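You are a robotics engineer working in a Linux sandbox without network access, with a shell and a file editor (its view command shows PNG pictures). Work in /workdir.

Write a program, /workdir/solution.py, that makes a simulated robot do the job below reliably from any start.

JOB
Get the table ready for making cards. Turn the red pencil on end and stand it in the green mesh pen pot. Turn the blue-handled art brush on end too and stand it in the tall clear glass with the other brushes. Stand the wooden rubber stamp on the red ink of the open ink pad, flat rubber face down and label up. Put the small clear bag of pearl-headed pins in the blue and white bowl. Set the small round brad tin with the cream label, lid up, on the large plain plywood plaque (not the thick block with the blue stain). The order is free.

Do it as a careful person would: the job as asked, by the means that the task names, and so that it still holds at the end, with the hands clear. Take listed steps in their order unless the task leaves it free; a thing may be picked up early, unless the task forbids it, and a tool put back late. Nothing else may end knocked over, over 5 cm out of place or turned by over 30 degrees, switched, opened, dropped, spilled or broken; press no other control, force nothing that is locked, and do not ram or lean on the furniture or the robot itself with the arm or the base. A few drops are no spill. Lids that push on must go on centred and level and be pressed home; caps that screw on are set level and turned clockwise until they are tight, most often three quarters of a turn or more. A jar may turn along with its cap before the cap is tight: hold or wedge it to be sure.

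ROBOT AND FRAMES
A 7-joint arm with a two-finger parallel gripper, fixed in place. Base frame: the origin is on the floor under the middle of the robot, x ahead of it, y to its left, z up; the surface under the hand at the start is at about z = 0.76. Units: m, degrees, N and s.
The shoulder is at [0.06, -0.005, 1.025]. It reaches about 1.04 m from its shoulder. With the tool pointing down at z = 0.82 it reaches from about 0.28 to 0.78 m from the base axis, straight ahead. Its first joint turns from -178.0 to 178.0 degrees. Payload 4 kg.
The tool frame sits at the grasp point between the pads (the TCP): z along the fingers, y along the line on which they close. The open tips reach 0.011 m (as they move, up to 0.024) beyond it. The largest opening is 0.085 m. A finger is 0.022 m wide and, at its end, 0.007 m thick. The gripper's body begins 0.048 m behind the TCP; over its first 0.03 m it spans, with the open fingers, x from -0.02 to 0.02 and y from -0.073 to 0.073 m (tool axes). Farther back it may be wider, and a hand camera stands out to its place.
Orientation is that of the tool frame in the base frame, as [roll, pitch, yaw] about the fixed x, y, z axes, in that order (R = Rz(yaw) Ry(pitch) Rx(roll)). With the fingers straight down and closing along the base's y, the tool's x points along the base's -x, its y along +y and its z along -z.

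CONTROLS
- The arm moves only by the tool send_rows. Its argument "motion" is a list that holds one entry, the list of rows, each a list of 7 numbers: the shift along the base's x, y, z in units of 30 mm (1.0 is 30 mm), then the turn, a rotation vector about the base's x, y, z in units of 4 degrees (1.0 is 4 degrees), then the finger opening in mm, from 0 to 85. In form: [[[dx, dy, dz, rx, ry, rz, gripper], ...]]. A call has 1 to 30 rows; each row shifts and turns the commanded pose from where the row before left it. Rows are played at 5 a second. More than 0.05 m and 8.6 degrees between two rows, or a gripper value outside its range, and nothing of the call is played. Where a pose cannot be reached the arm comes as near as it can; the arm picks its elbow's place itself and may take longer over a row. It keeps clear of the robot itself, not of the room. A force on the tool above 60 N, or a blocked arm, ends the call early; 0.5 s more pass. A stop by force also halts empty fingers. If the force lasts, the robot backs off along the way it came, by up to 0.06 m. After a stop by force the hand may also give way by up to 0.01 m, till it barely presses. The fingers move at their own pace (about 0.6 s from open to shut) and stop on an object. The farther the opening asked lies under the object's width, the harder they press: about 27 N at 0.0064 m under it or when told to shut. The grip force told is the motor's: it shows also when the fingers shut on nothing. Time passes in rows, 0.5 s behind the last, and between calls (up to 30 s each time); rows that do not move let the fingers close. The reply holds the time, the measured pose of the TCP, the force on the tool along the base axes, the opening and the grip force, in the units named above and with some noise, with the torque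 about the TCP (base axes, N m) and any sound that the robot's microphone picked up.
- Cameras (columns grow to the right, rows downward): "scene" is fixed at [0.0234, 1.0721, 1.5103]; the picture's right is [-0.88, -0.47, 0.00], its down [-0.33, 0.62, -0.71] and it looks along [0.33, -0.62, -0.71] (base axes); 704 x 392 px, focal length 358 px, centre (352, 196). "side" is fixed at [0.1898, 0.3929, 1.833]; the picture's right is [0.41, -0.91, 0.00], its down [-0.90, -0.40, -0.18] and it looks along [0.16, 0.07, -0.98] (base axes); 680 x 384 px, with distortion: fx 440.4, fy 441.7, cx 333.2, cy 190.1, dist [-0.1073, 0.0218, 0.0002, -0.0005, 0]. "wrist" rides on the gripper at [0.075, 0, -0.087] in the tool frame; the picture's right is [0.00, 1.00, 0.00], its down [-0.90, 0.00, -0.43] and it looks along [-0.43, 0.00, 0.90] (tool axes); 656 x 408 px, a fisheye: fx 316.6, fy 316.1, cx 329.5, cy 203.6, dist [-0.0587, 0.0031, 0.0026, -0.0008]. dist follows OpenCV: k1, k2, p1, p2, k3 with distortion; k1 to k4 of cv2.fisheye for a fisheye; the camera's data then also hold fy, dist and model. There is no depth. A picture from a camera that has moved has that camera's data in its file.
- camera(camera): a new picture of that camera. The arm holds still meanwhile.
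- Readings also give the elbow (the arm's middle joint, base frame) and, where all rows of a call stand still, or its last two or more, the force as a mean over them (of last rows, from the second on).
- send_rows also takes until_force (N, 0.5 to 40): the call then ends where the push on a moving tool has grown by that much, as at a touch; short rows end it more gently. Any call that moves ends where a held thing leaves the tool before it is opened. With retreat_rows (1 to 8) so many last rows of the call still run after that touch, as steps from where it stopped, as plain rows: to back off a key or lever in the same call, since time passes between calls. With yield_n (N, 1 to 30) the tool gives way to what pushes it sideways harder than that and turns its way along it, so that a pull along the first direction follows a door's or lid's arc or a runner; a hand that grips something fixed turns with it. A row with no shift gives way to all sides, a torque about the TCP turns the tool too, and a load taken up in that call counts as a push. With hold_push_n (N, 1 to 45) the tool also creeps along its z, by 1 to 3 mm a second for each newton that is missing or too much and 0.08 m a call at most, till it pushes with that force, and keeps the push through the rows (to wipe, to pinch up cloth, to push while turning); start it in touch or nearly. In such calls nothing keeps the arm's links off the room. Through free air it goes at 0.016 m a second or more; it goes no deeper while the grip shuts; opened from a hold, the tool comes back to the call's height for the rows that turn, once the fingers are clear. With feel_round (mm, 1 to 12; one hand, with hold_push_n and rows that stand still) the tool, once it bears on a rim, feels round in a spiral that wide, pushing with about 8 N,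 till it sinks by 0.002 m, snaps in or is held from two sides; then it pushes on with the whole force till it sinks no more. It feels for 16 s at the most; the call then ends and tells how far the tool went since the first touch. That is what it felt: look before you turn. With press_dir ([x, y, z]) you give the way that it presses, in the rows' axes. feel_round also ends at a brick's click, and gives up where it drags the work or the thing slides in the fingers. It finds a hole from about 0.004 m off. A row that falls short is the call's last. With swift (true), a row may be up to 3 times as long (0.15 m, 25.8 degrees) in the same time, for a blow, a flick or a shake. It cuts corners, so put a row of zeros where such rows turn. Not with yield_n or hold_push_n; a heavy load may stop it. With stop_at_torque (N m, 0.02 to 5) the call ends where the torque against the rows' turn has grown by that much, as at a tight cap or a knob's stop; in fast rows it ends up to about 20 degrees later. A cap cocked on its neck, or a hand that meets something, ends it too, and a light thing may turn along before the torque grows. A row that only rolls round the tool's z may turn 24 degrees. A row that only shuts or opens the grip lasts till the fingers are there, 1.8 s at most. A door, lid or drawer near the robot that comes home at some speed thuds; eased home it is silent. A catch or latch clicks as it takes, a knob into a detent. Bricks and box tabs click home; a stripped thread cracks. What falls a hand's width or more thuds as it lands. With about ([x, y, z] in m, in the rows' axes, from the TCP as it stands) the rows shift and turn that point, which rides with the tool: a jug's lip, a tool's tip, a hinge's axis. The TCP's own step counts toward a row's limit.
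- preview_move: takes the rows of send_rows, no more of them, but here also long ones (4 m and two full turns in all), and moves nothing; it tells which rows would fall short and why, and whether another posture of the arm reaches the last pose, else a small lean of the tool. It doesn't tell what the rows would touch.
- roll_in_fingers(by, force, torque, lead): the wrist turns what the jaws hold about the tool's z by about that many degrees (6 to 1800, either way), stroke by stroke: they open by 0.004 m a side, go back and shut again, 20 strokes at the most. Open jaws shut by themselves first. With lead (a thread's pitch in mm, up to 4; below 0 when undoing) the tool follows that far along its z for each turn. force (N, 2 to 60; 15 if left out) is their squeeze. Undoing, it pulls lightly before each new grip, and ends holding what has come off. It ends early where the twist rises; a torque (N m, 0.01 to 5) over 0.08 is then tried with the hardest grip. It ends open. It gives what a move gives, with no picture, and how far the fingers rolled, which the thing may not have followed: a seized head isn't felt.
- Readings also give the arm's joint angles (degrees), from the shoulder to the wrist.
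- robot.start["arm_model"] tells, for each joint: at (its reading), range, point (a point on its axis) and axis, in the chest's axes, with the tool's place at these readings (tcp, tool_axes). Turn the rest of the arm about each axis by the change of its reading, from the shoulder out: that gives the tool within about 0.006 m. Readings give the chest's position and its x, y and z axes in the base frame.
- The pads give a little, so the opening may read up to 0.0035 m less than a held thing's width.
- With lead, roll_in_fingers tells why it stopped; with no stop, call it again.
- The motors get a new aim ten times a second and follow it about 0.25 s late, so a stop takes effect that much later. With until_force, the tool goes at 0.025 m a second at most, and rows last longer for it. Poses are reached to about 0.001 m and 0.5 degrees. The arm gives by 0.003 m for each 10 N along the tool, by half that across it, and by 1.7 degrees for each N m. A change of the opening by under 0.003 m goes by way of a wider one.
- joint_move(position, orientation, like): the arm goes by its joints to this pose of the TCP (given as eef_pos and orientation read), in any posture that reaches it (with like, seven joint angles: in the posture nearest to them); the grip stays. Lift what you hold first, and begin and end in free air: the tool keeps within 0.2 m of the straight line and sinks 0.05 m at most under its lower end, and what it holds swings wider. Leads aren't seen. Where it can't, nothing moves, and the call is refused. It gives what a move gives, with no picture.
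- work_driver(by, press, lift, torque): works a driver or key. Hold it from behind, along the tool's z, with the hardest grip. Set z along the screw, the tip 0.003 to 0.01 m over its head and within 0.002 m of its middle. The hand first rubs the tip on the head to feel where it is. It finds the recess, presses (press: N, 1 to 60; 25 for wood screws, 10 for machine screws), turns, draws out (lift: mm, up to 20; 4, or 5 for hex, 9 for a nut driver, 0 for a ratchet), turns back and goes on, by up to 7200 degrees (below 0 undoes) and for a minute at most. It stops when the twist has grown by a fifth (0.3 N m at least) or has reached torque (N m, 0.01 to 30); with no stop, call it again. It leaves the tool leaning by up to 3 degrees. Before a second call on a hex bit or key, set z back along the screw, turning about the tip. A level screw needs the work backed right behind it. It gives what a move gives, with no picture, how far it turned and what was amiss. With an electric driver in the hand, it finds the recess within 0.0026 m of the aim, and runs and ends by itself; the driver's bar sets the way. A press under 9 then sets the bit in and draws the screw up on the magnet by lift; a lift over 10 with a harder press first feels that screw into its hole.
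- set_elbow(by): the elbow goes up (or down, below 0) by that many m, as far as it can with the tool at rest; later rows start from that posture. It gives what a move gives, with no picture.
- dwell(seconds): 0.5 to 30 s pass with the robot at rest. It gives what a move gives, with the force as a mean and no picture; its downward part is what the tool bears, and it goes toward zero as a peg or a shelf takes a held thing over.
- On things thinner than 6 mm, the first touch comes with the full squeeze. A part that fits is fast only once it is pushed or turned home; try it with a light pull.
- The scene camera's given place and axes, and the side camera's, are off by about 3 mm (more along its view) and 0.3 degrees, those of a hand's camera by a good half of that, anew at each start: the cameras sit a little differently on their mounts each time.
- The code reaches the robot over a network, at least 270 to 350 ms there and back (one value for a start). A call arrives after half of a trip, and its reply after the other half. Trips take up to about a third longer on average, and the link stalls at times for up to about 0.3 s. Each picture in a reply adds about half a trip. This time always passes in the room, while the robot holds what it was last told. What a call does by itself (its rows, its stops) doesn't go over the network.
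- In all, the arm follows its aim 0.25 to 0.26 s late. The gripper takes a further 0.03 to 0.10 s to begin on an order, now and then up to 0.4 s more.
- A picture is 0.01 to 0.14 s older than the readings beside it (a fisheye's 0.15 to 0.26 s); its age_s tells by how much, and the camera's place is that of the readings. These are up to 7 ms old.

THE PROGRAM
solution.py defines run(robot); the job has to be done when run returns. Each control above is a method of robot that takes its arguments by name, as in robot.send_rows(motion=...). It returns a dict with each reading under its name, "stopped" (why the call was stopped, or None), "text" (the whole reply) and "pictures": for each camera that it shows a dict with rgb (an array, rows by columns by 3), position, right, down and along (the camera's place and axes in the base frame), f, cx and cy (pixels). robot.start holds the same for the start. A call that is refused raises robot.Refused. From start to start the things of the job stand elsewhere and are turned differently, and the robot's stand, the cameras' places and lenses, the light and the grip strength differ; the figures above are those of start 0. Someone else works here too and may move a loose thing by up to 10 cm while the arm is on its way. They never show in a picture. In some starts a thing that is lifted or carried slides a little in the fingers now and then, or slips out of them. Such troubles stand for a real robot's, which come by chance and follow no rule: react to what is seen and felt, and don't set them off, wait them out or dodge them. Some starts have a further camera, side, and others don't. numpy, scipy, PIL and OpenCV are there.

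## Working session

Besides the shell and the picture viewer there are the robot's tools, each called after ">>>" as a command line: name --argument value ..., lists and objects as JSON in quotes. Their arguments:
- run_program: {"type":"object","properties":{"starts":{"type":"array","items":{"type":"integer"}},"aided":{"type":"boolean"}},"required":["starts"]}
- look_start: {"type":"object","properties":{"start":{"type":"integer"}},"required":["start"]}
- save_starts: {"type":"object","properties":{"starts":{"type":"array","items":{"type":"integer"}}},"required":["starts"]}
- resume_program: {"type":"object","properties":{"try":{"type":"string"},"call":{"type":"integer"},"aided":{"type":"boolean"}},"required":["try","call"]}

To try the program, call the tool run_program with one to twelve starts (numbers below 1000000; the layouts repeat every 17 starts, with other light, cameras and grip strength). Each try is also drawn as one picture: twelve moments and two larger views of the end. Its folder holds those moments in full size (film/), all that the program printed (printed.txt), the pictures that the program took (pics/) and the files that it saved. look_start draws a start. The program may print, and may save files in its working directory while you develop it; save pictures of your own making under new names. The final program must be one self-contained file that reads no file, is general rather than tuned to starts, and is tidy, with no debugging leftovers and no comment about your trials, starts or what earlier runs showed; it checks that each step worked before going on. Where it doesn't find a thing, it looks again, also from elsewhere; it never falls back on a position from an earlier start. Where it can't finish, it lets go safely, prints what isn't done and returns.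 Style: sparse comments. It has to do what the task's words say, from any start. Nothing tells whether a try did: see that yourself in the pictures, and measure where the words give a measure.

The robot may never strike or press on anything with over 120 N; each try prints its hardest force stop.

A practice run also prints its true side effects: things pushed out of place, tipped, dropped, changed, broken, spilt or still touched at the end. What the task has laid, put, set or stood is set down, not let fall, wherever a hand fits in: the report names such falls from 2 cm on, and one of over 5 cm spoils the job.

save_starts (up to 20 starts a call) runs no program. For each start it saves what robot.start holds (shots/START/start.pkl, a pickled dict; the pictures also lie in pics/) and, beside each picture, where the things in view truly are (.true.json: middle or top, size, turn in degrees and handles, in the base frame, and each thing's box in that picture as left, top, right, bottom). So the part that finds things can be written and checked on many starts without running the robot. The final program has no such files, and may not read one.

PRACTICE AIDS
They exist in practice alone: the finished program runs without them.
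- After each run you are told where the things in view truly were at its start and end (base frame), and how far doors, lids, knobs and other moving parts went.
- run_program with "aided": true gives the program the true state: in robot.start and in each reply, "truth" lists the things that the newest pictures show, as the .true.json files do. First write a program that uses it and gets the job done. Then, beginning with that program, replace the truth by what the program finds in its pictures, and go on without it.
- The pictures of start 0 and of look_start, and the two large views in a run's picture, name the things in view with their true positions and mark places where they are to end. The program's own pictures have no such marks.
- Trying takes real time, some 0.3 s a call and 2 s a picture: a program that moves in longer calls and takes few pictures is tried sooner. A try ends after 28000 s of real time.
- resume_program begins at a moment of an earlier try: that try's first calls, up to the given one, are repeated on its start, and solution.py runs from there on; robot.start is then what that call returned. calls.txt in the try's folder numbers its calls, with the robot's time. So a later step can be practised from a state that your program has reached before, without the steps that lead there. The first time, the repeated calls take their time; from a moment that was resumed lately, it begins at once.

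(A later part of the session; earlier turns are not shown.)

View /workdir/v/scene0.png

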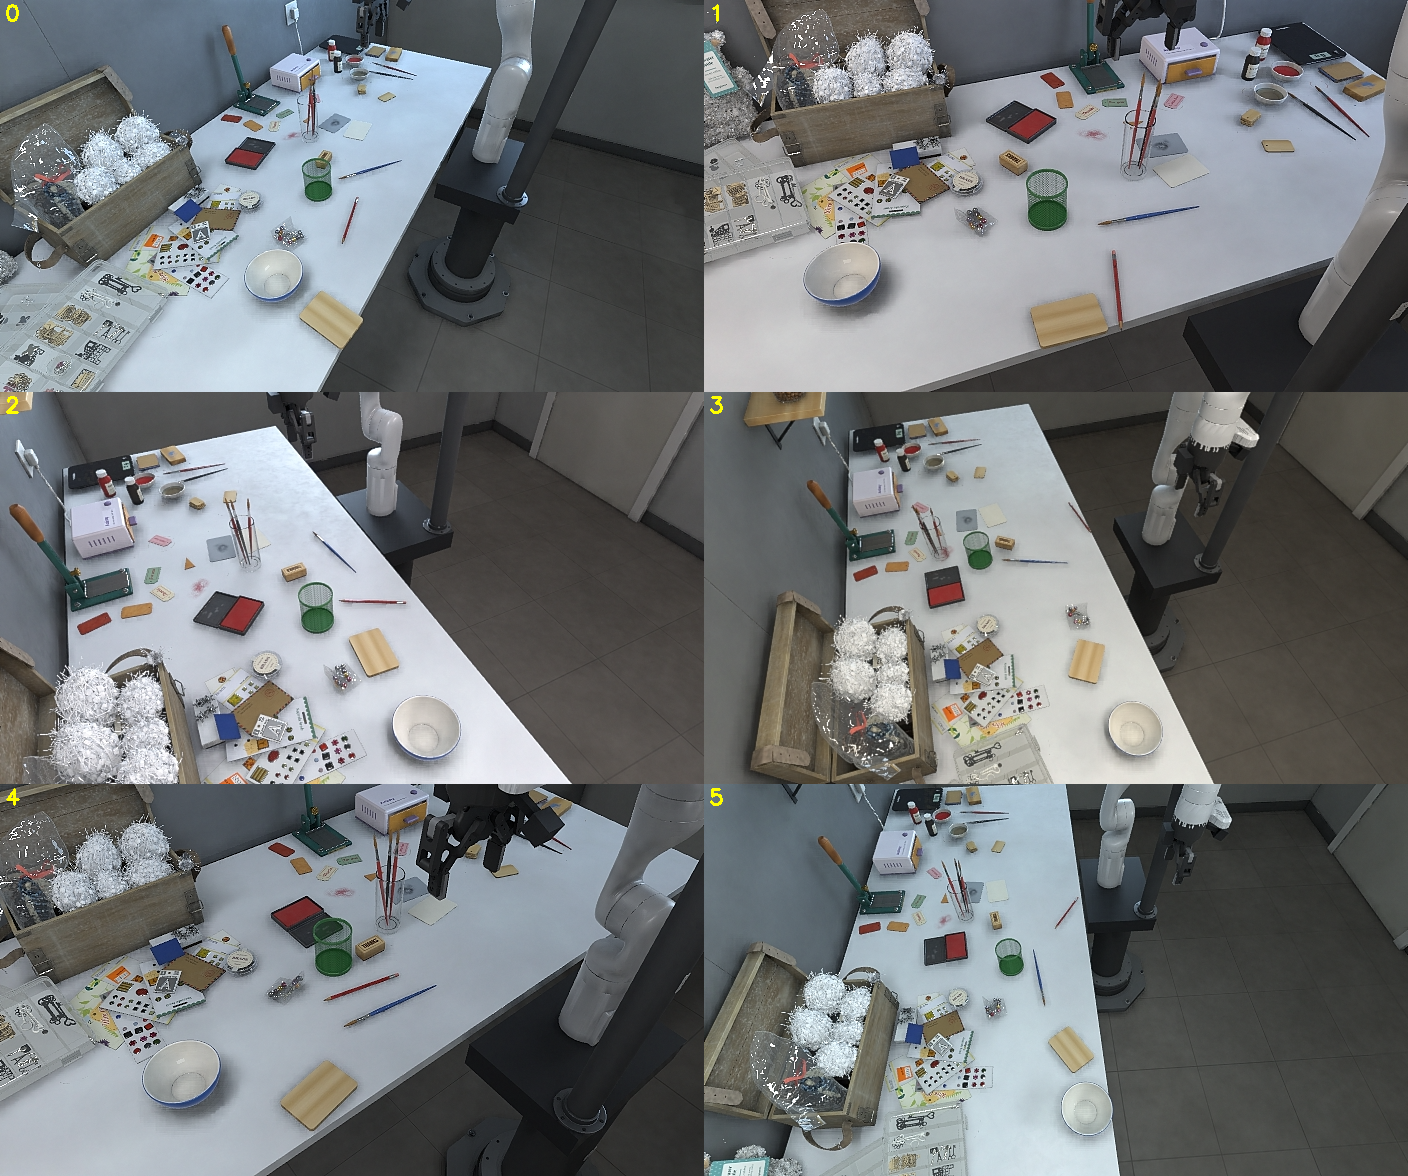

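View /workdir/v/side0.png

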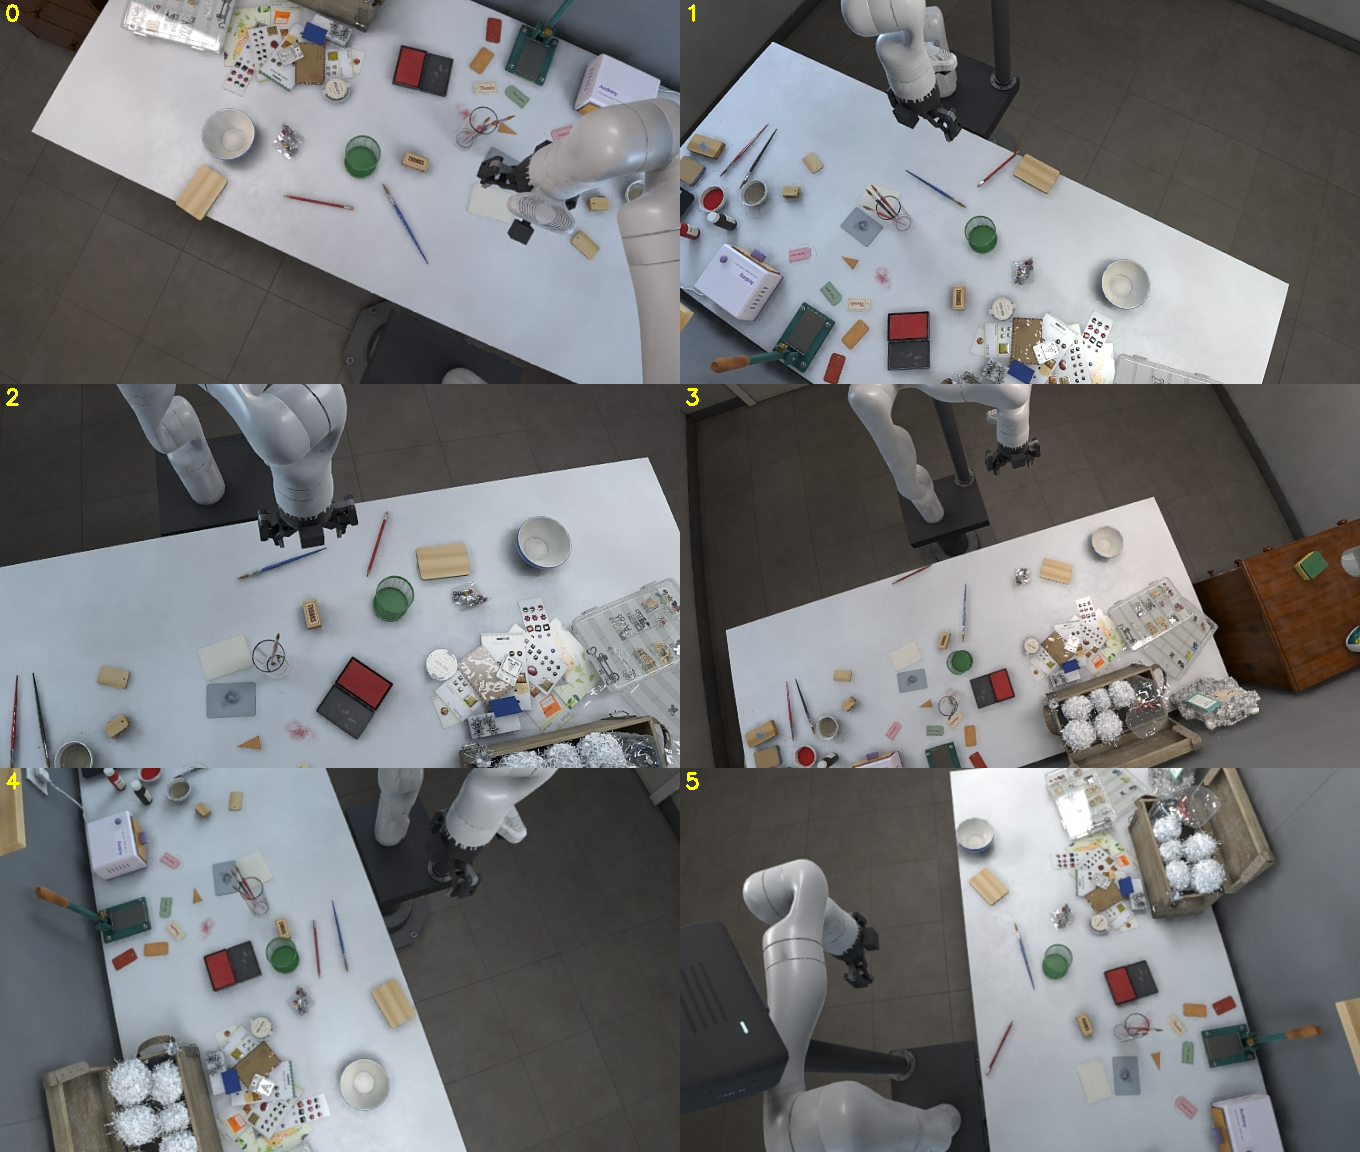

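View /workdir/v/wrist0.png

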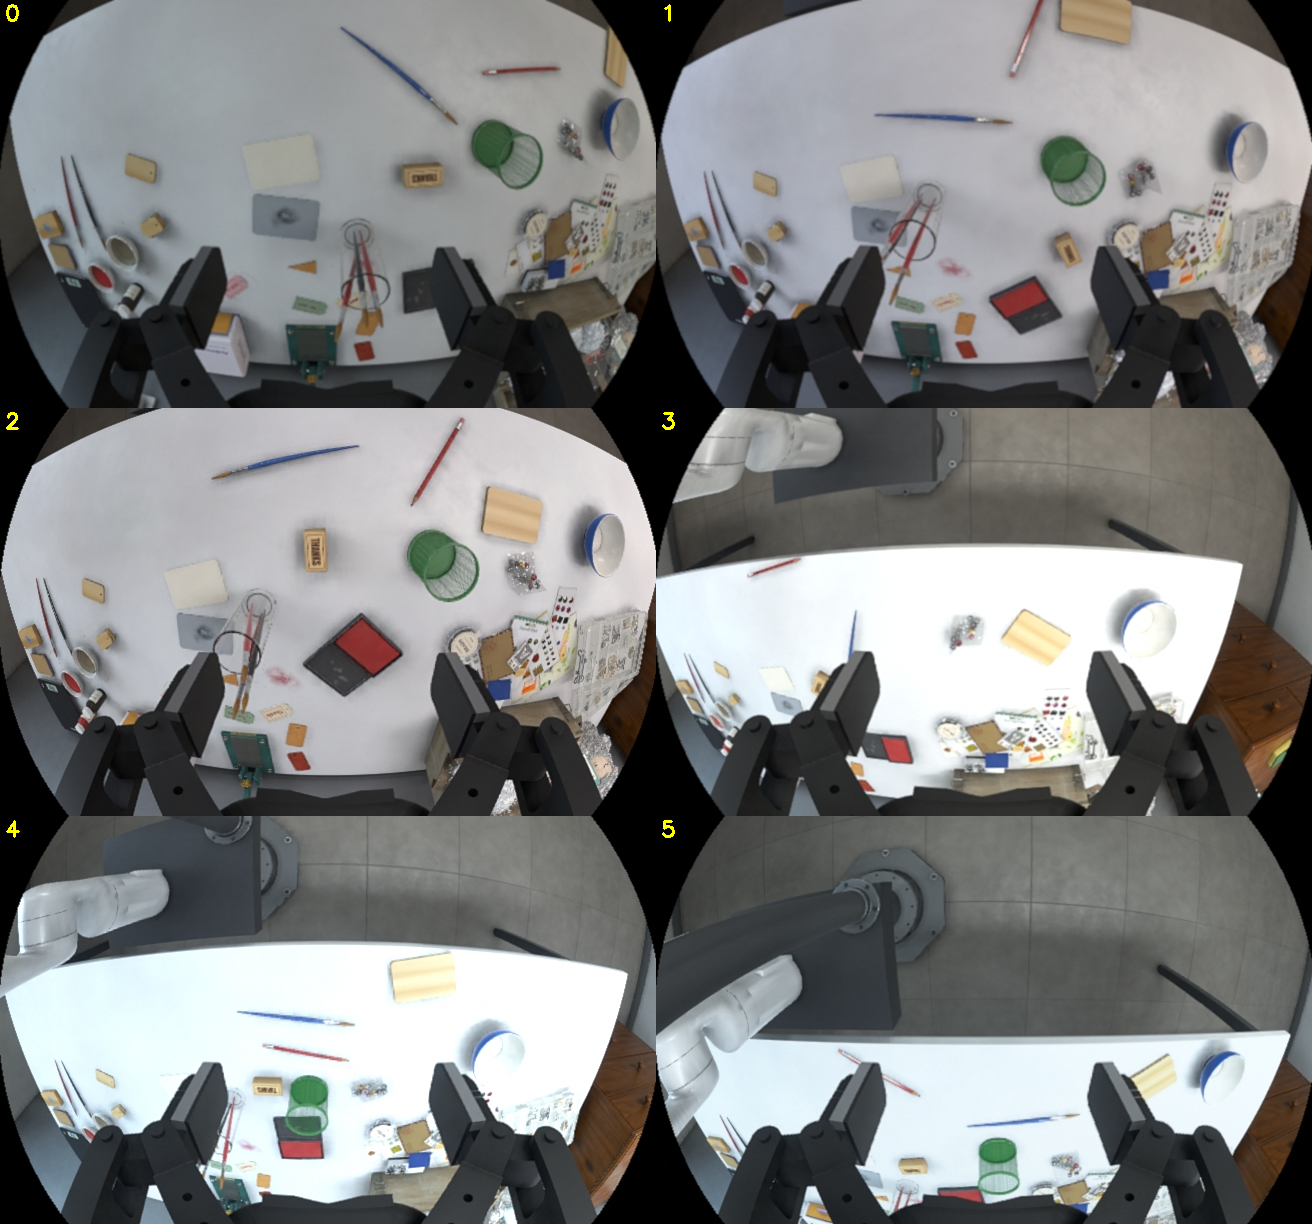

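View /workdir/v/scene1.png

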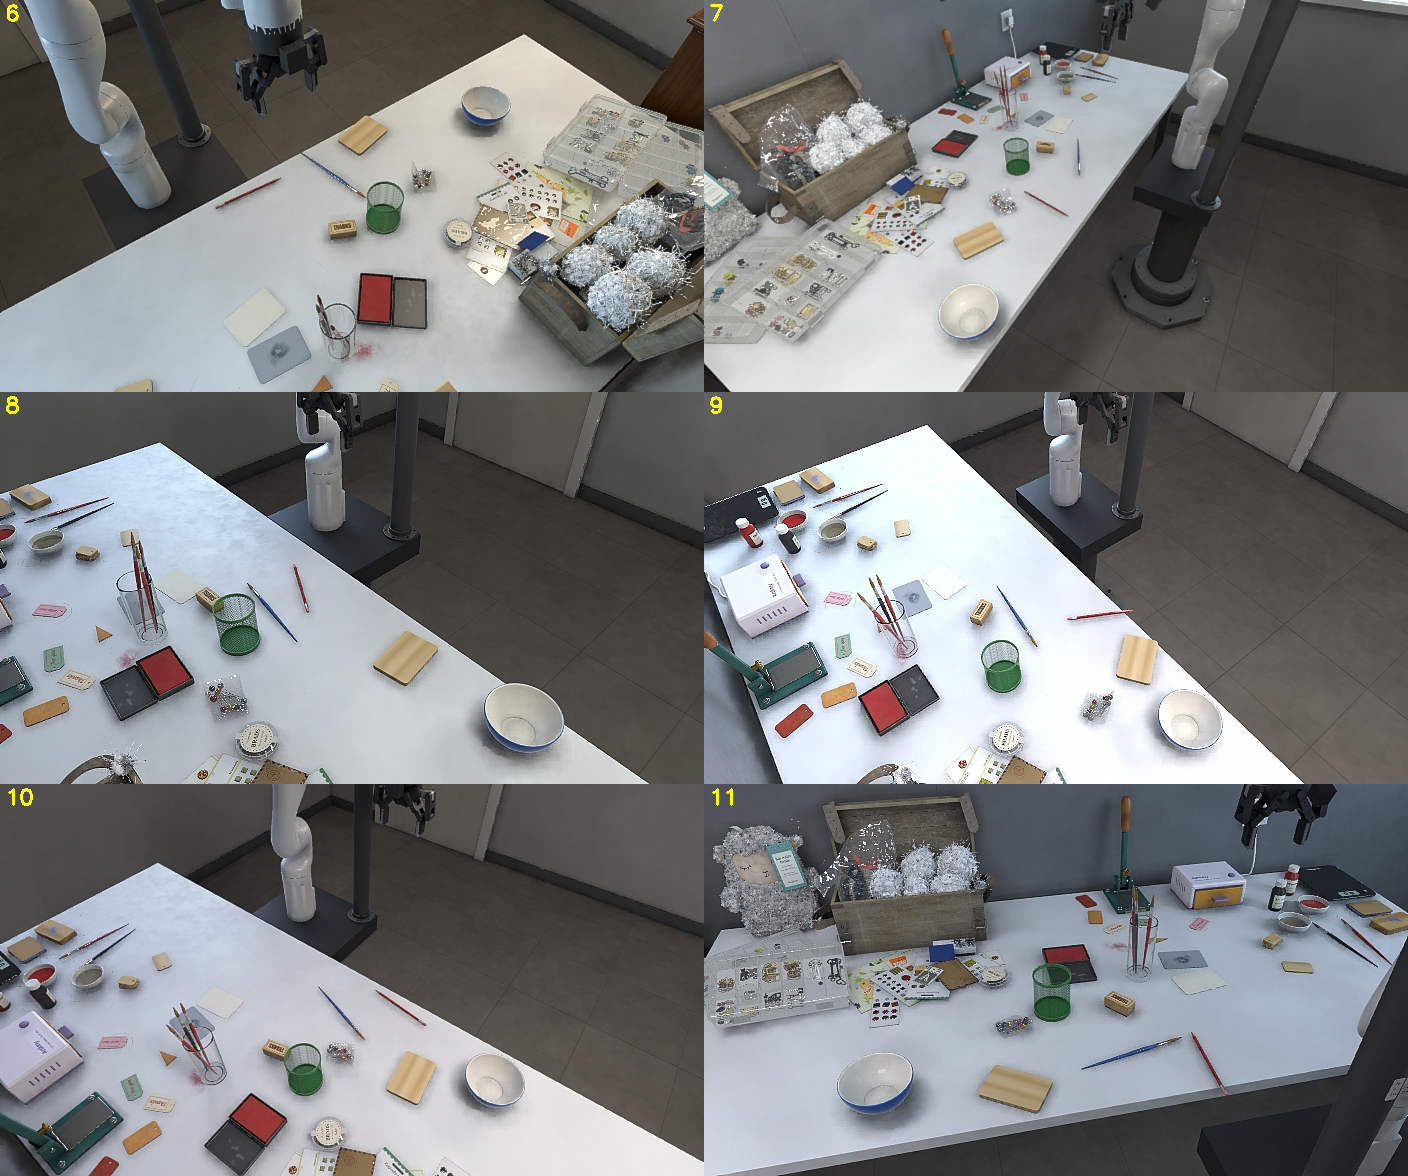

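View /workdir/v/scene2.png

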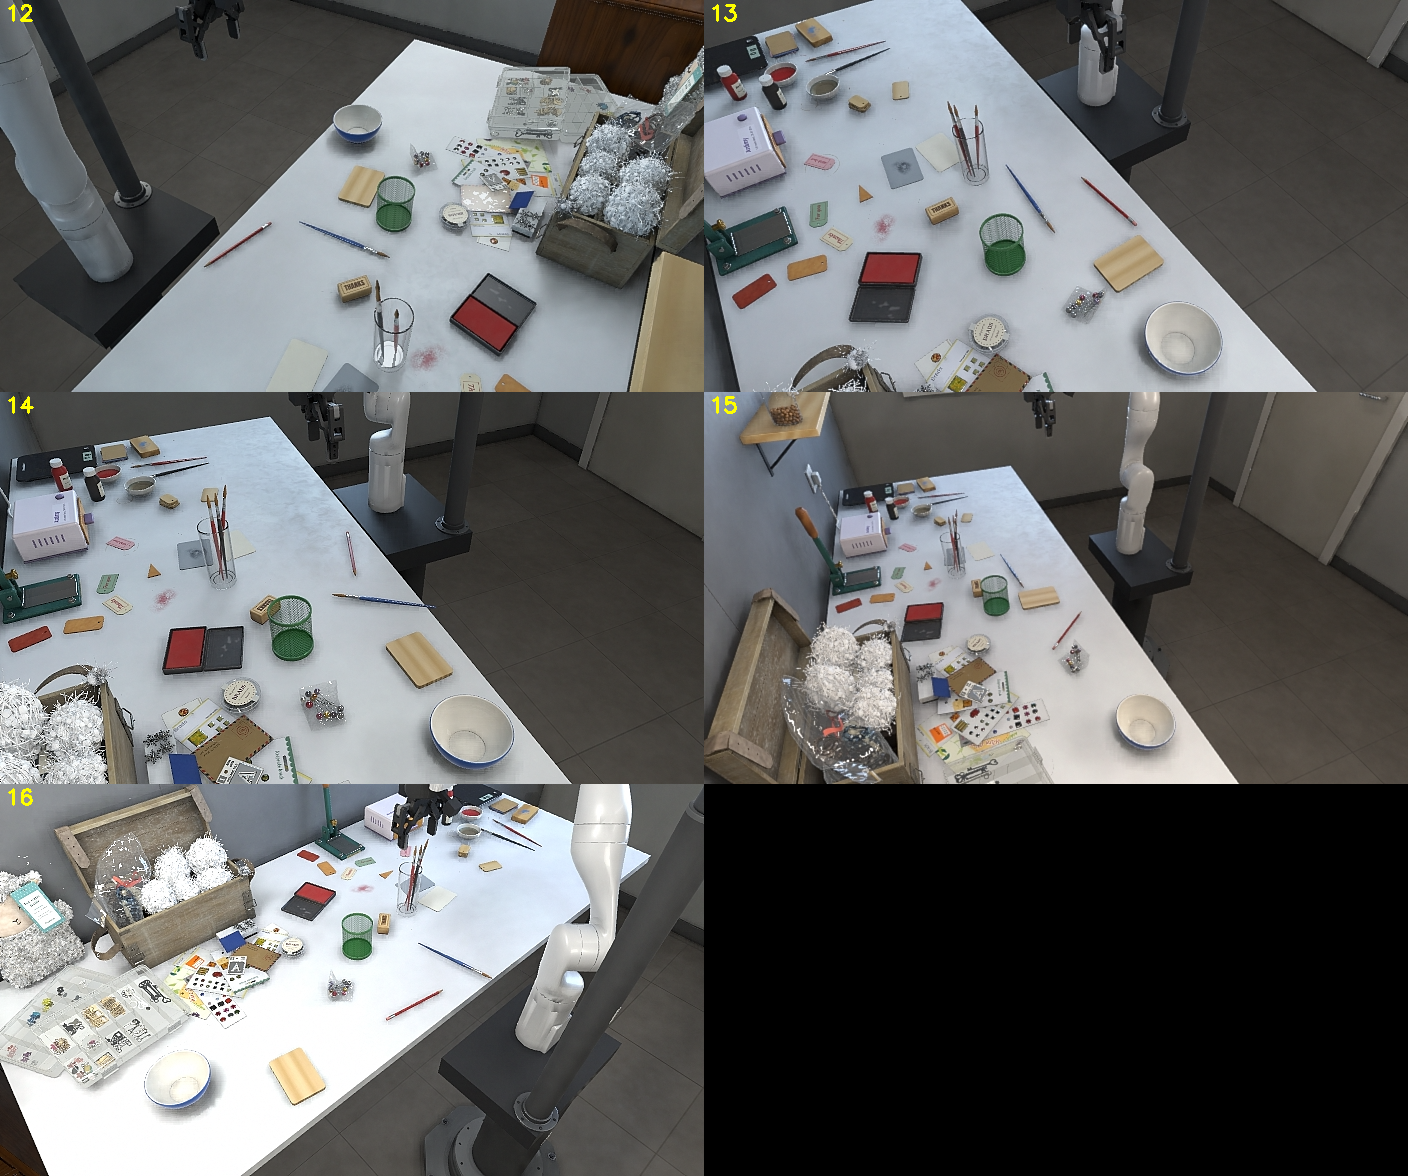

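```bash
cd /workdir; cat > solution.py <<'E'
import numpy as np, time, pickle
from scipy.spatial.transform import Rotation as Rot

def frame(head, tilt):
    h, t = np.radians([head, tilt])
    z = np.array([np.sin(t)*np.cos(h), np.sin(t)*np.sin(h), -np.cos(t)])
    x = np.array([np.cos(t)*np.cos(h), np.cos(t)*np.sin(h), np.sin(t)])
    return np.column_stack([x, np.cross(z, x), z])

def run(robot):
    st = robot.start
    print([t['name'] for t in st['truth']] if isinstance(st['truth'], list) else st['truth'])
    print(dir(robot))
    T = {}
    for t in st['truth']:
        if t.get('tilt', 0) < 45: T.setdefault(t['name'], t)
    def jm(p, R, like=None):
        kw = dict(position=list(map(float,p)), orientation=Rot.from_matrix(R).as_euler('xyz', degrees=True).tolist())
        if like is not None: kw['like'] = like
        try:
            r = robot.joint_move(**kw)
            print(r['text'], list(r.get('pictures', {})))
        except robot.Refused as e:
            print('refused', e)
    jm([0.42, 0.25, 1.15], frame(30, 25), [-30, 10, 0, 80, 0, 65, 0])
    r = robot.camera(camera='wrist'); print(r['text'], r.keys())
    r = robot.camera(camera='scene')
    r = robot.camera(camera='side')
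    r = robot.send_rows(motion=[[[0, 0, -1, 0, 0, 0, 85]]*2]); print(r['text'], list(r['pictures']))
    r = robot.preview_move(motion=[[[3, 0, 0, 0, 0, 0, 85]]*6]); print(r['text'], r.keys())
    r = robot.preview_move(motion=[[[1, 0, 0, 0, 0, 0, 85]]*2]); print(r['text'], r.keys())
    for name, h in [('tall glass', .38), ('round brad tin', .22), ('bag of pearl pins', .22), ('rubber stamp', .22), ('art brush', .22), ('pencil', .22), ('cereal bowl', .25), ('ink pad', .25)]:
        c = np.array(T[name].get('centre', T[name].get('top')))
        head = np.degrees(np.arctan2(c[1], c[0]-.06))
        R = frame(head, 30)
        cam = np.array([c[0], c[1], .76+h]) - .05*np.array([np.cos(np.radians(head)), np.sin(np.radians(head)), 0])
        p = cam - R @ [0.075, 0, -0.087]
        jm([p[0], p[1], 1.12], R)
        n = int(np.ceil((1.12-p[2])/.04))
        robot.send_rows(motion=[[[0, 0, -(1.12-p[2])/n/.03, 0, 0, 0, 85]]*n])
        r = robot.camera(camera='wrist'); print(name, r['text'])
        if name == 'pencil':
            robot.camera(camera='scene'); robot.camera(camera='side')
        robot.send_rows(motion=[[[0, 0, (1.12-p[2])/n/.03, 0, 0, 0, 85]]*n])
E
```

```text
(no output)
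```

>>> run_program --starts '[0]' --aided true

```text
start 0: the program ran to its end; ended at 70 s after 41 calls; force stops 0; side effects: none; picture: runs/002_start0/film.png
truly, at the start (base frame, m): pencil middle [0.325, 0.491, 0.764], turned 104.0 degrees; pen pot middle [0.459, 0.439, 0.809], turned -123.0 degrees; art brush middle [0.364, 0.278, 0.765], turned 53.0 degrees; tall glass middle [0.625, 0.22, 0.835], turned 149.0 degrees; rubber stamp middle [0.513, 0.315, 0.774], turned -85.0 degrees; ink pad top [0.745, 0.423, 0.774], turned -170.0 degrees; bag of pearl pins middle [0.429, 0.625, 0.783], turned -104.0 degrees; cereal bowl middle [0.379, 0.755, 0.79], turned 4.0 degrees; round brad tin middle [0.606, 0.572, 0.769], turned -138.0 degrees; plywood plaque middle [0.228, 0.767, 0.764], turned 171.0 degrees; art brush middle [0.605, 0.213, 0.886], turned -161.0 degrees; art brush middle [0.605, 0.225, 0.886], turned 168.0 degrees; art brush middle [0.629, 0.2, 0.884], turned -116.0 degrees; cream mount board middle [0.5, 0.1, 0.761], turned -81.0 degrees; grey mount board middle [0.595, 0.1, 0.761], turned -97.0 degrees
truly, at the end (base frame, m): pencil middle [0.325, 0.491, 0.764], turned 104.0 degrees; pen pot middle [0.459, 0.439, 0.809], turned -123.0 degrees; art brush middle [0.364, 0.278, 0.765], turned 53.0 degrees; tall glass middle [0.625, 0.22, 0.835], turned 149.0 degrees; rubber stamp middle [0.513, 0.315, 0.774], turned -85.0 degrees; ink pad top [0.745, 0.423, 0.774], turned -170.0 degrees; bag of pearl pins middle [0.429, 0.625, 0.783], turned -104.0 degrees; cereal bowl middle [0.379, 0.755, 0.79], turned 4.0 degrees; round brad tin middle [0.606, 0.572, 0.769], turned -138.0 degrees; plywood plaque middle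 [0.228, 0.767, 0.764], turned 171.0 degrees; art brush middle [0.605, 0.225, 0.886], turned 168.0 degrees; art brush middle [0.605, 0.213, 0.886], turned -161.0 degrees; art brush middle [0.629, 0.2, 0.884], turned -116.0 degrees; yarn pompom middle [0.804, 0.572, 0.917], turned -91.0 degrees; right chest handle middle [0.855, 0.55, 0.895], turned to 70.0 degrees (shut -50.0, open 78.0); right lid strap middle [0.979, 0.572, 1.04], turned to 88.0 degrees (shut 0.0, open -100.0)
truly, parts that move: right chest handle turns from -50 (shut) to 78 (open) degrees: 70 at the start, 70 to 70 on the way, 70 at the end; right lid strap turns from 0 (shut) to -100 (open) degrees: 88 at the start, 88 to 88 on the way, 88 at the end
0, -6.1]
elbow: [0.2592, 0.1604, 1.3603]
chest position: [-0.0001, -0.0, 1.0248]
chest axes: [[1.0, 0.0001, 0.0], [-0.0001, 1.0, 0.0], [0.0, 0.0, 1.0]] []
round brad tin taken
time_s: 27.7
eef_pos: [0.3928, 0.5631, 1.1204]
orientation: [179.8, -29.8, 59.6]
ft_force: [-0.4, -0.1, 0.8]
moment: [0.01, 0.05, -0.01]
grip_width: 0.0852
grasp_force: 0.0
joint angles: [55.0, 26.6, -7.5, 66.0, 4.9, 57.8, -2.8]
elbow: [0.1727, 0.1516, 1.401]
chest position: [-0.0001, -0.0, 1.0248]
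chest axes: [[1.0, 0.0001, 0.0], [-0.0001, 1.0, 0.0], [0.0, 0.0, 1.0]] []
bag of pearl pins taken
time_s: 35.1
eef_pos: [0.4547, 0.2737, 1.1205]
orientation: [-180.0, -30.0, 35.1]
ft_force: [0.7, -0.6, 0.4]
moment: [0.03, 0.01, 0.02]
grip_width: 0.0852
grasp_force: 0.0
joint angles: [33.3, 2.3, -1.2, 98.1, -0.4, 49.7, 0.8]
elbow: [0.0775, 0.0066, 1.4441]
chest position: [-0.0001, -0.0, 1.0248]
chest axes: [[1.0, 0.0, 0.0], [0.0, 1.0, 0.0], [0.0, 0.0, 1.0]] []
rubber stamp taken
time_s: 41.8
eef_pos: [0.3111, 0.2292, 1.1195]
orientation: [179.8, -30.1, 42.7]
ft_force: [-0.1, 0.0, -0.1]
moment: [-0.03, -0.04, -0.01]
grip_width: 0.0852
grasp_force: 0.0
joint angles: [39.3, -17.6, -1.8, 114.6, -1.4, 52.9, 1.9]
elbow: [-0.034, -0.0834, 1.4242]
chest position: [-0.0001, -0.0, 1.0248]
chest axes: [[1.0, 0.0, 0.0], [0.0, 1.0, 0.0], [0.0, 0.0, 1.0]] []
art brush taken
time_s: 49.2
eef_pos: [0.2908, 0.428, 1.1195]
orientation: [179.9, -30.1, 61.5]
ft_force: [0.1, 0.5, 0.8]
moment: [0.02, -0.03, 0.01]
grip_width: 0.0852
grasp_force: 0.1
joint angles: [51.9, 3.3, -10.4, 97.2, 1.2, 49.4, -1.1]
elbow: [0.0804, 0.0166, 1.4449]
chest position: [-0.0001, -0.0, 1.0248]
chest axes: [[1.0, 0.0, 0.0], [0.0, 1.0, 0.0], [0.0, 0.0, 1.0]] []
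pencil taken
time_s: 58.6
eef_pos: [0.3511, 0.6896, 1.1199]
orientation: [179.9, -30.2, 67.0]
ft_force: [-0.4, 0.2, 0.3]
moment: [0.0, 0.06, -0.01]
grip_width: 0.0852
grasp_force: 0.1
joint angles: [66.6, 42.3, -1.3, 38.4, 1.2, 69.2, -0.5]
elbow: [0.1758, 0.2593, 1.3346]
chest position: [-0.0001, -0.0, 1.0248]
chest axes: [[1.0, 0.0, 0.0], [0.0, 1.0, 0.0], [0.0, 0.0, 1.0]] []
cereal bowl taken
time_s: 65.4
eef_pos: [0.6845, 0.3852, 1.1195]
orientation: [-179.8, -30.0, 31.7]
ft_force: [-0.7, 0.3, -0.7]
moment: [-0.01, 0.0, 0.03]
grip_width: 0.0852
grasp_force: 0.1
joint angles: [39.6, 39.7, 21.9, 44.4, -18.1, 68.0, 8.0]
elbow: [0.2715, 0.1673, 1.3466]
chest position: [-0.0001, -0.0, 1.0248]
chest axes: [[1.0, -0.0001, 0.0], [0.0001, 1.0, 0.0], [0.0, 0.0, 1.0]] []
ink pad taken
```

```bash
cd /workdir; ls runs/002_start0 runs/002_start0/pics; head -c 5500 runs/002_start0/printed.txt; head -20 runs/002_start0/calls.txt
```

```text
runs/002_start0:
calls.txt
film
film.png
pics
printed.txt
solution.py

runs/002_start0/pics:
000_scene.json
000_scene.png
000_side.json
000_side.png
000_wrist.json
000_wrist.png
003_wrist.json
003_wrist.png
004_scene.json
004_scene.png
005_side.json
005_side.png
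012_wrist.json
012_wrist.png
017_wrist.json
017_wrist.png
022_wrist.json
022_wrist.png
027_wrist.json
027_wrist.png
032_wrist.json
032_wrist.png
037_wrist.json
037_wrist.png
038_scene.json
038_scene.png
039_side.json
039_side.png
044_wrist.json
044_wrist.png
049_wrist.json
049_wrist.png
['pencil', 'pen pot', 'art brush', 'tall glass', 'rubber stamp', 'ink pad', 'bag of pearl pins', 'cereal bowl', 'round brad tin', 'plywood plaque', 'art brush', 'art brush', 'art brush', 'cream mount board', 'grey mount board']
['Refused', '__class__', '__delattr__', '__dict__', '__dir__', '__doc__', '__eq__', '__firstlineno__', '__format__', '__ge__', '__getattr__', '__getattribute__', '__getstate__', '__gt__', '__hash__', '__init__', '__init_subclass__', '__le__', '__lt__', '__module__', '__ne__', '__new__', '__reduce__', '__reduce_ex__', '__repr__', '__setattr__', '__sizeof__', '__static_attributes__', '__str__', '__subclasshook__', '__weakref__', '_answer', '_n', 'start']
time_s: 8.5
eef_pos: [0.4204, 0.2497, 1.1503]
orientation: [-179.8, -24.8, 30.0]
ft_force: [0.4, -0.4, -0.3]
moment: [0.02, 0.01, -0.01]
grip_width: 0.0852
grasp_force: 0.1
joint angles: [5.7, 0.2, -30.4, 92.4, 2.7, 62.7, -6.7]
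elbow: [0.0586, -0.0053, 1.4483]
chest position: [-0.0001, -0.0, 1.0248]
chest axes: [[1.0, 0.0, 0.0], [0.0, 1.0, 0.0], [0.0, 0.0, 1.0]] []
taken dict_keys(['stopped', 'text', 'taken', 'truth', 'pictures'])
time_s: 11.0
eef_pos: [0.4196, 0.2493, 1.0907]
orientation: [-179.8, -24.8, 30.0]
ft_force: [-0.9, -1.1, 0.8]
moment: [0.03, -0.01, -0.01]
grip_width: 0.0852
grasp_force: 0.0
joint angles: [6.2, 1.4, -30.6, 102.4, 4.2, 51.8, -8.5]
elbow: [0.0688, -0.006, 1.4463]
joints allow a turn about the tool's z of: [160.0, -180.0]
chest position: [-0.0001, -0.0, 1.0248]
chest axes: [[1.0, 0.0, 0.0], [0.0, 1.0, 0.0], [0.0, 0.0, 1.0]] []
would fall short: row 5, 6 (row 5: joint 4 at its end (1 is at the shoulder); short by 0.073 m and 0.0 degrees; no clear posture reaches the last pose from here) dict_keys(['stopped', 'text', 'would fall short', 'truth', 'pictures'])
every row is in reach dict_keys(['stopped', 'text', 'every row is in reach', 'truth', 'pictures'])
time_s: 14.0
eef_pos: [0.5575, 0.1943, 1.1198]
orientation: [179.8, -29.9, 21.5]
ft_force: [-0.6, 0.1, -0.4]
moment: [-0.01, 0.01, 0.01]
grip_width: 0.0852
grasp_force: 0.0
joint angles: [1.6, 11.0, -24.1, 89.3, 7.6, 50.9, -5.9]
elbow: [0.14, -0.0039, 1.4392]
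chest position: [-0.0001, -0.0, 1.0248]
chest axes: [[1.0, 0.0, 0.0], [0.0, 1.0, 0.0], [0.0, 0.0, 1.0]] []
tall glass taken
time_s: 21.1
eef_pos: [0.5567, 0.5208, 1.1198]
orientation: [180.0, -30.1, 46.1]
ft_force: [-0.8, -0.9, -1.3]
moment: [-0.02, 0.01, 0.01]
grip_width: 0.0852
grasp_force: 0.1
joint angles: [39.8, 37.6, -15.8, 48.4, 12.7, 65.0, -6.1]
elbow: [0.2592, 0.1604, 1.3603]
chest position: [-0.0001, -0.0, 1.0248]
chest axes: [[1.0, 0.0001, 0.0], [-0.0001, 1.0, 0.0], [0.0, 0.0, 1.0]] []
round brad tin taken
time_s: 27.7
eef_pos: [0.3928, 0.5631, 1.1204]
orientation: [179.8, -29.8, 59.6]
ft_force: [-0.4, -0.1, 0.8]
moment: [0.01, 0.05, -0.01]
grip_width: 0.0852
grasp_force: 0.0
joint angles: [55.0, 26.6, -7.5, 66.0, 4.9, 57.8, -2.8]
elbow: [0.1727, 0.1516, 1.401]
chest position: [-0.0001, -0.0, 1.0248]
chest axes: [[1.0, 0.0001, 0.0], [-0.0001, 1.0, 0.0], [0.0, 0.0, 1.0]] []
bag of pearl pins taken
time_s: 35.1
eef_pos: [0.4547, 0.2737, 1.1205]
orientation: [-180.0, -30.0, 35.1]
ft_force: [0.7, -0.6, 0.4]
moment: [0.03, 0.01, 0.02]
grip_width: 0.0852
grasp_force: 0.0
joint angles: [33.3, 2.3, -1.2, 98.1, -0.4, 49.7, 0.8]
elbow: [0.0775, 0.0066, 1.4441]
chest position: [-0.0001, -0.0, 1.0248]
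chest axes: [[1.0, 0.0, 0.0], [0.0, 1.0, 0.0], [0.0, 0.0, 1.0]] []
rubber stamp taken
time_s: 41.8
eef_pos: [0.3111, 0.2292, 1.1195]
orientation: [179.8, -30.1, 42.7]
ft_force: [-0.1, 0.0, -0.1]
moment: [-0.03, -0.04, -0.01]
grip_width: 0.0852
grasp_force: 0.0
joint angles: [39.3, -17.6, -1.8, 114.6, -1.4, 52.9, 1.9]
elbow: [-0.034, -0.0834, 1.4242]
chest position: [-0.0001, -0.0, 1.0248]
chest axes: [[1.0, 0.0, 0.0], [0.0, 1.0, 0.0], [0.0, 0.0, 1.0]] []
art brush taken
time_s: 49.2
eef_pos: [0.2908, 0.428, 1.1195]
orientation: [179.9, -30.1, 61.5]
ft_force: [0.1, 0.5, 0.8]
moment: [0.02, -0.03, 0.01]
grip_width: 0.0852
grasp_force: 0.1
joint angles: [51.9, 3.3, -10.4, 97.2, 1.2, 49.4, -1.1]
elbow: [0.0804, 0.0166, 1.4449]
chest position: [-0.0001, -0.0, 1.0248]
chest axes: [[1.0, 0.0, 0.0], [0.0, 1.0, 0.0], [0.0, 0.0, 1.0]] []
pencil taken
time_s: 58.6
eef_pos: [0.3511, 0.6896, 1.1199]
orientation: [179.9, -30.2, 67.0]
ft_force: [-0.4, 0.2, 0.3]
moment: [0.0, 0.06, -0.01]
grip_width: 0.0852
grasp_force: 0.1
joint angles: [66.6, 42.3, -1.3, 38.4, 1.2, 69.2, -0.5]
elbow: [0.1758, 0.2593, 1.3346]
chest position: [-0.0001, -0.0, 1.0248]
chest axes: [[1.0, 0.0, 0.0], [0.0, 1.0, 0.0], [0.0, 0.0, 1.0]] []
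cereal bowl taken
time_s: 65.4
eef_pos: [0.6845, 0.3852, 1.1195]
orientation: [-179.8, -30.0, 31.7]
ft_force: [-0.7, 0.3, -0.7]
moment: [-0.01, 0.0, 0.03]
grip_width: 0.0852
grasp_force: 0.1
joint angles: [39.6, 39.7, 21.9, 44.4, -18.1, 68.0, 8.0]
elbow: [0.2715, 0.1673, 1.3466]
chest position: [-0.0001, -0.0, 1.0248]
chest axes: [[1.0, -0.0001, 0.0], [0.0001, 1.0, 0.0], [0.0, 0.0, 1.0]] []
ink pad taken
1 8.5 s joint_move
2 8.8 s camera
3 9.2 s camera
4 9.7 s camera
5 11.0 s send_rows
6 11.3 s preview_move
7 11.6 s preview_move
8 14.0 s joint_move
9 16.1 s send_rows
10 16.5 s camera
11 18.1 s send_rows
12 21.1 s joint_move
13 23.3 s send_rows
14 23.6 s camera
15 25.9 s send_rows
16 27.7 s joint_move
17 29.9 s send_rows
18 30.2 s camera
19 32.7 s send_rows
20 35.1 s joint_move
```

```bash
cd /workdir; cat > mont.py <<'E'
import cv2,numpy as np,sys
# mont.py out cols scale files...
out,cols,sc=sys.argv[1],int(sys.argv[2]),float(sys.argv[3])
ims=[]
for f in sys.argv[4:]:
    im=cv2.imread(f); im=cv2.resize(im,None,fx=sc,fy=sc,interpolation=cv2.INTER_CUBIC if sc>1 else cv2.INTER_AREA)
    cv2.putText(im,'/'.join(f.split('/')[-3::2])[:-4],(5,15),0,0.45,(0,255,255),1); ims.append(im)
H=max(i.shape[0] for i in ims);W=max(i.shape[1] for i in ims)
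ims=[cv2.copyMakeBorder(i,0,H-i.shape[0],0,W-i.shape[1],0) for i in ims]
while len(ims)%cols: ims.append(ims[0]*0)
cv2.imwrite(out,np.vstack([np.hstack(ims[i:i+cols]) for i in range(0,len(ims),cols)]))
E
P=runs/002_start0/pics; python3 mont.py v/a.png 2 1.3 $P/003_wrist.png $P/012_wrist.png $P/017_wrist.png $P/022_wrist.png;  python3 mont.py v/b.png 2 1.3 $P/027_wrist.png $P/032_wrist.png $P/037_wrist.png $P/044_wrist.png $P/049_wrist.png $P/038_scene.png
```

```text
(no output)
```

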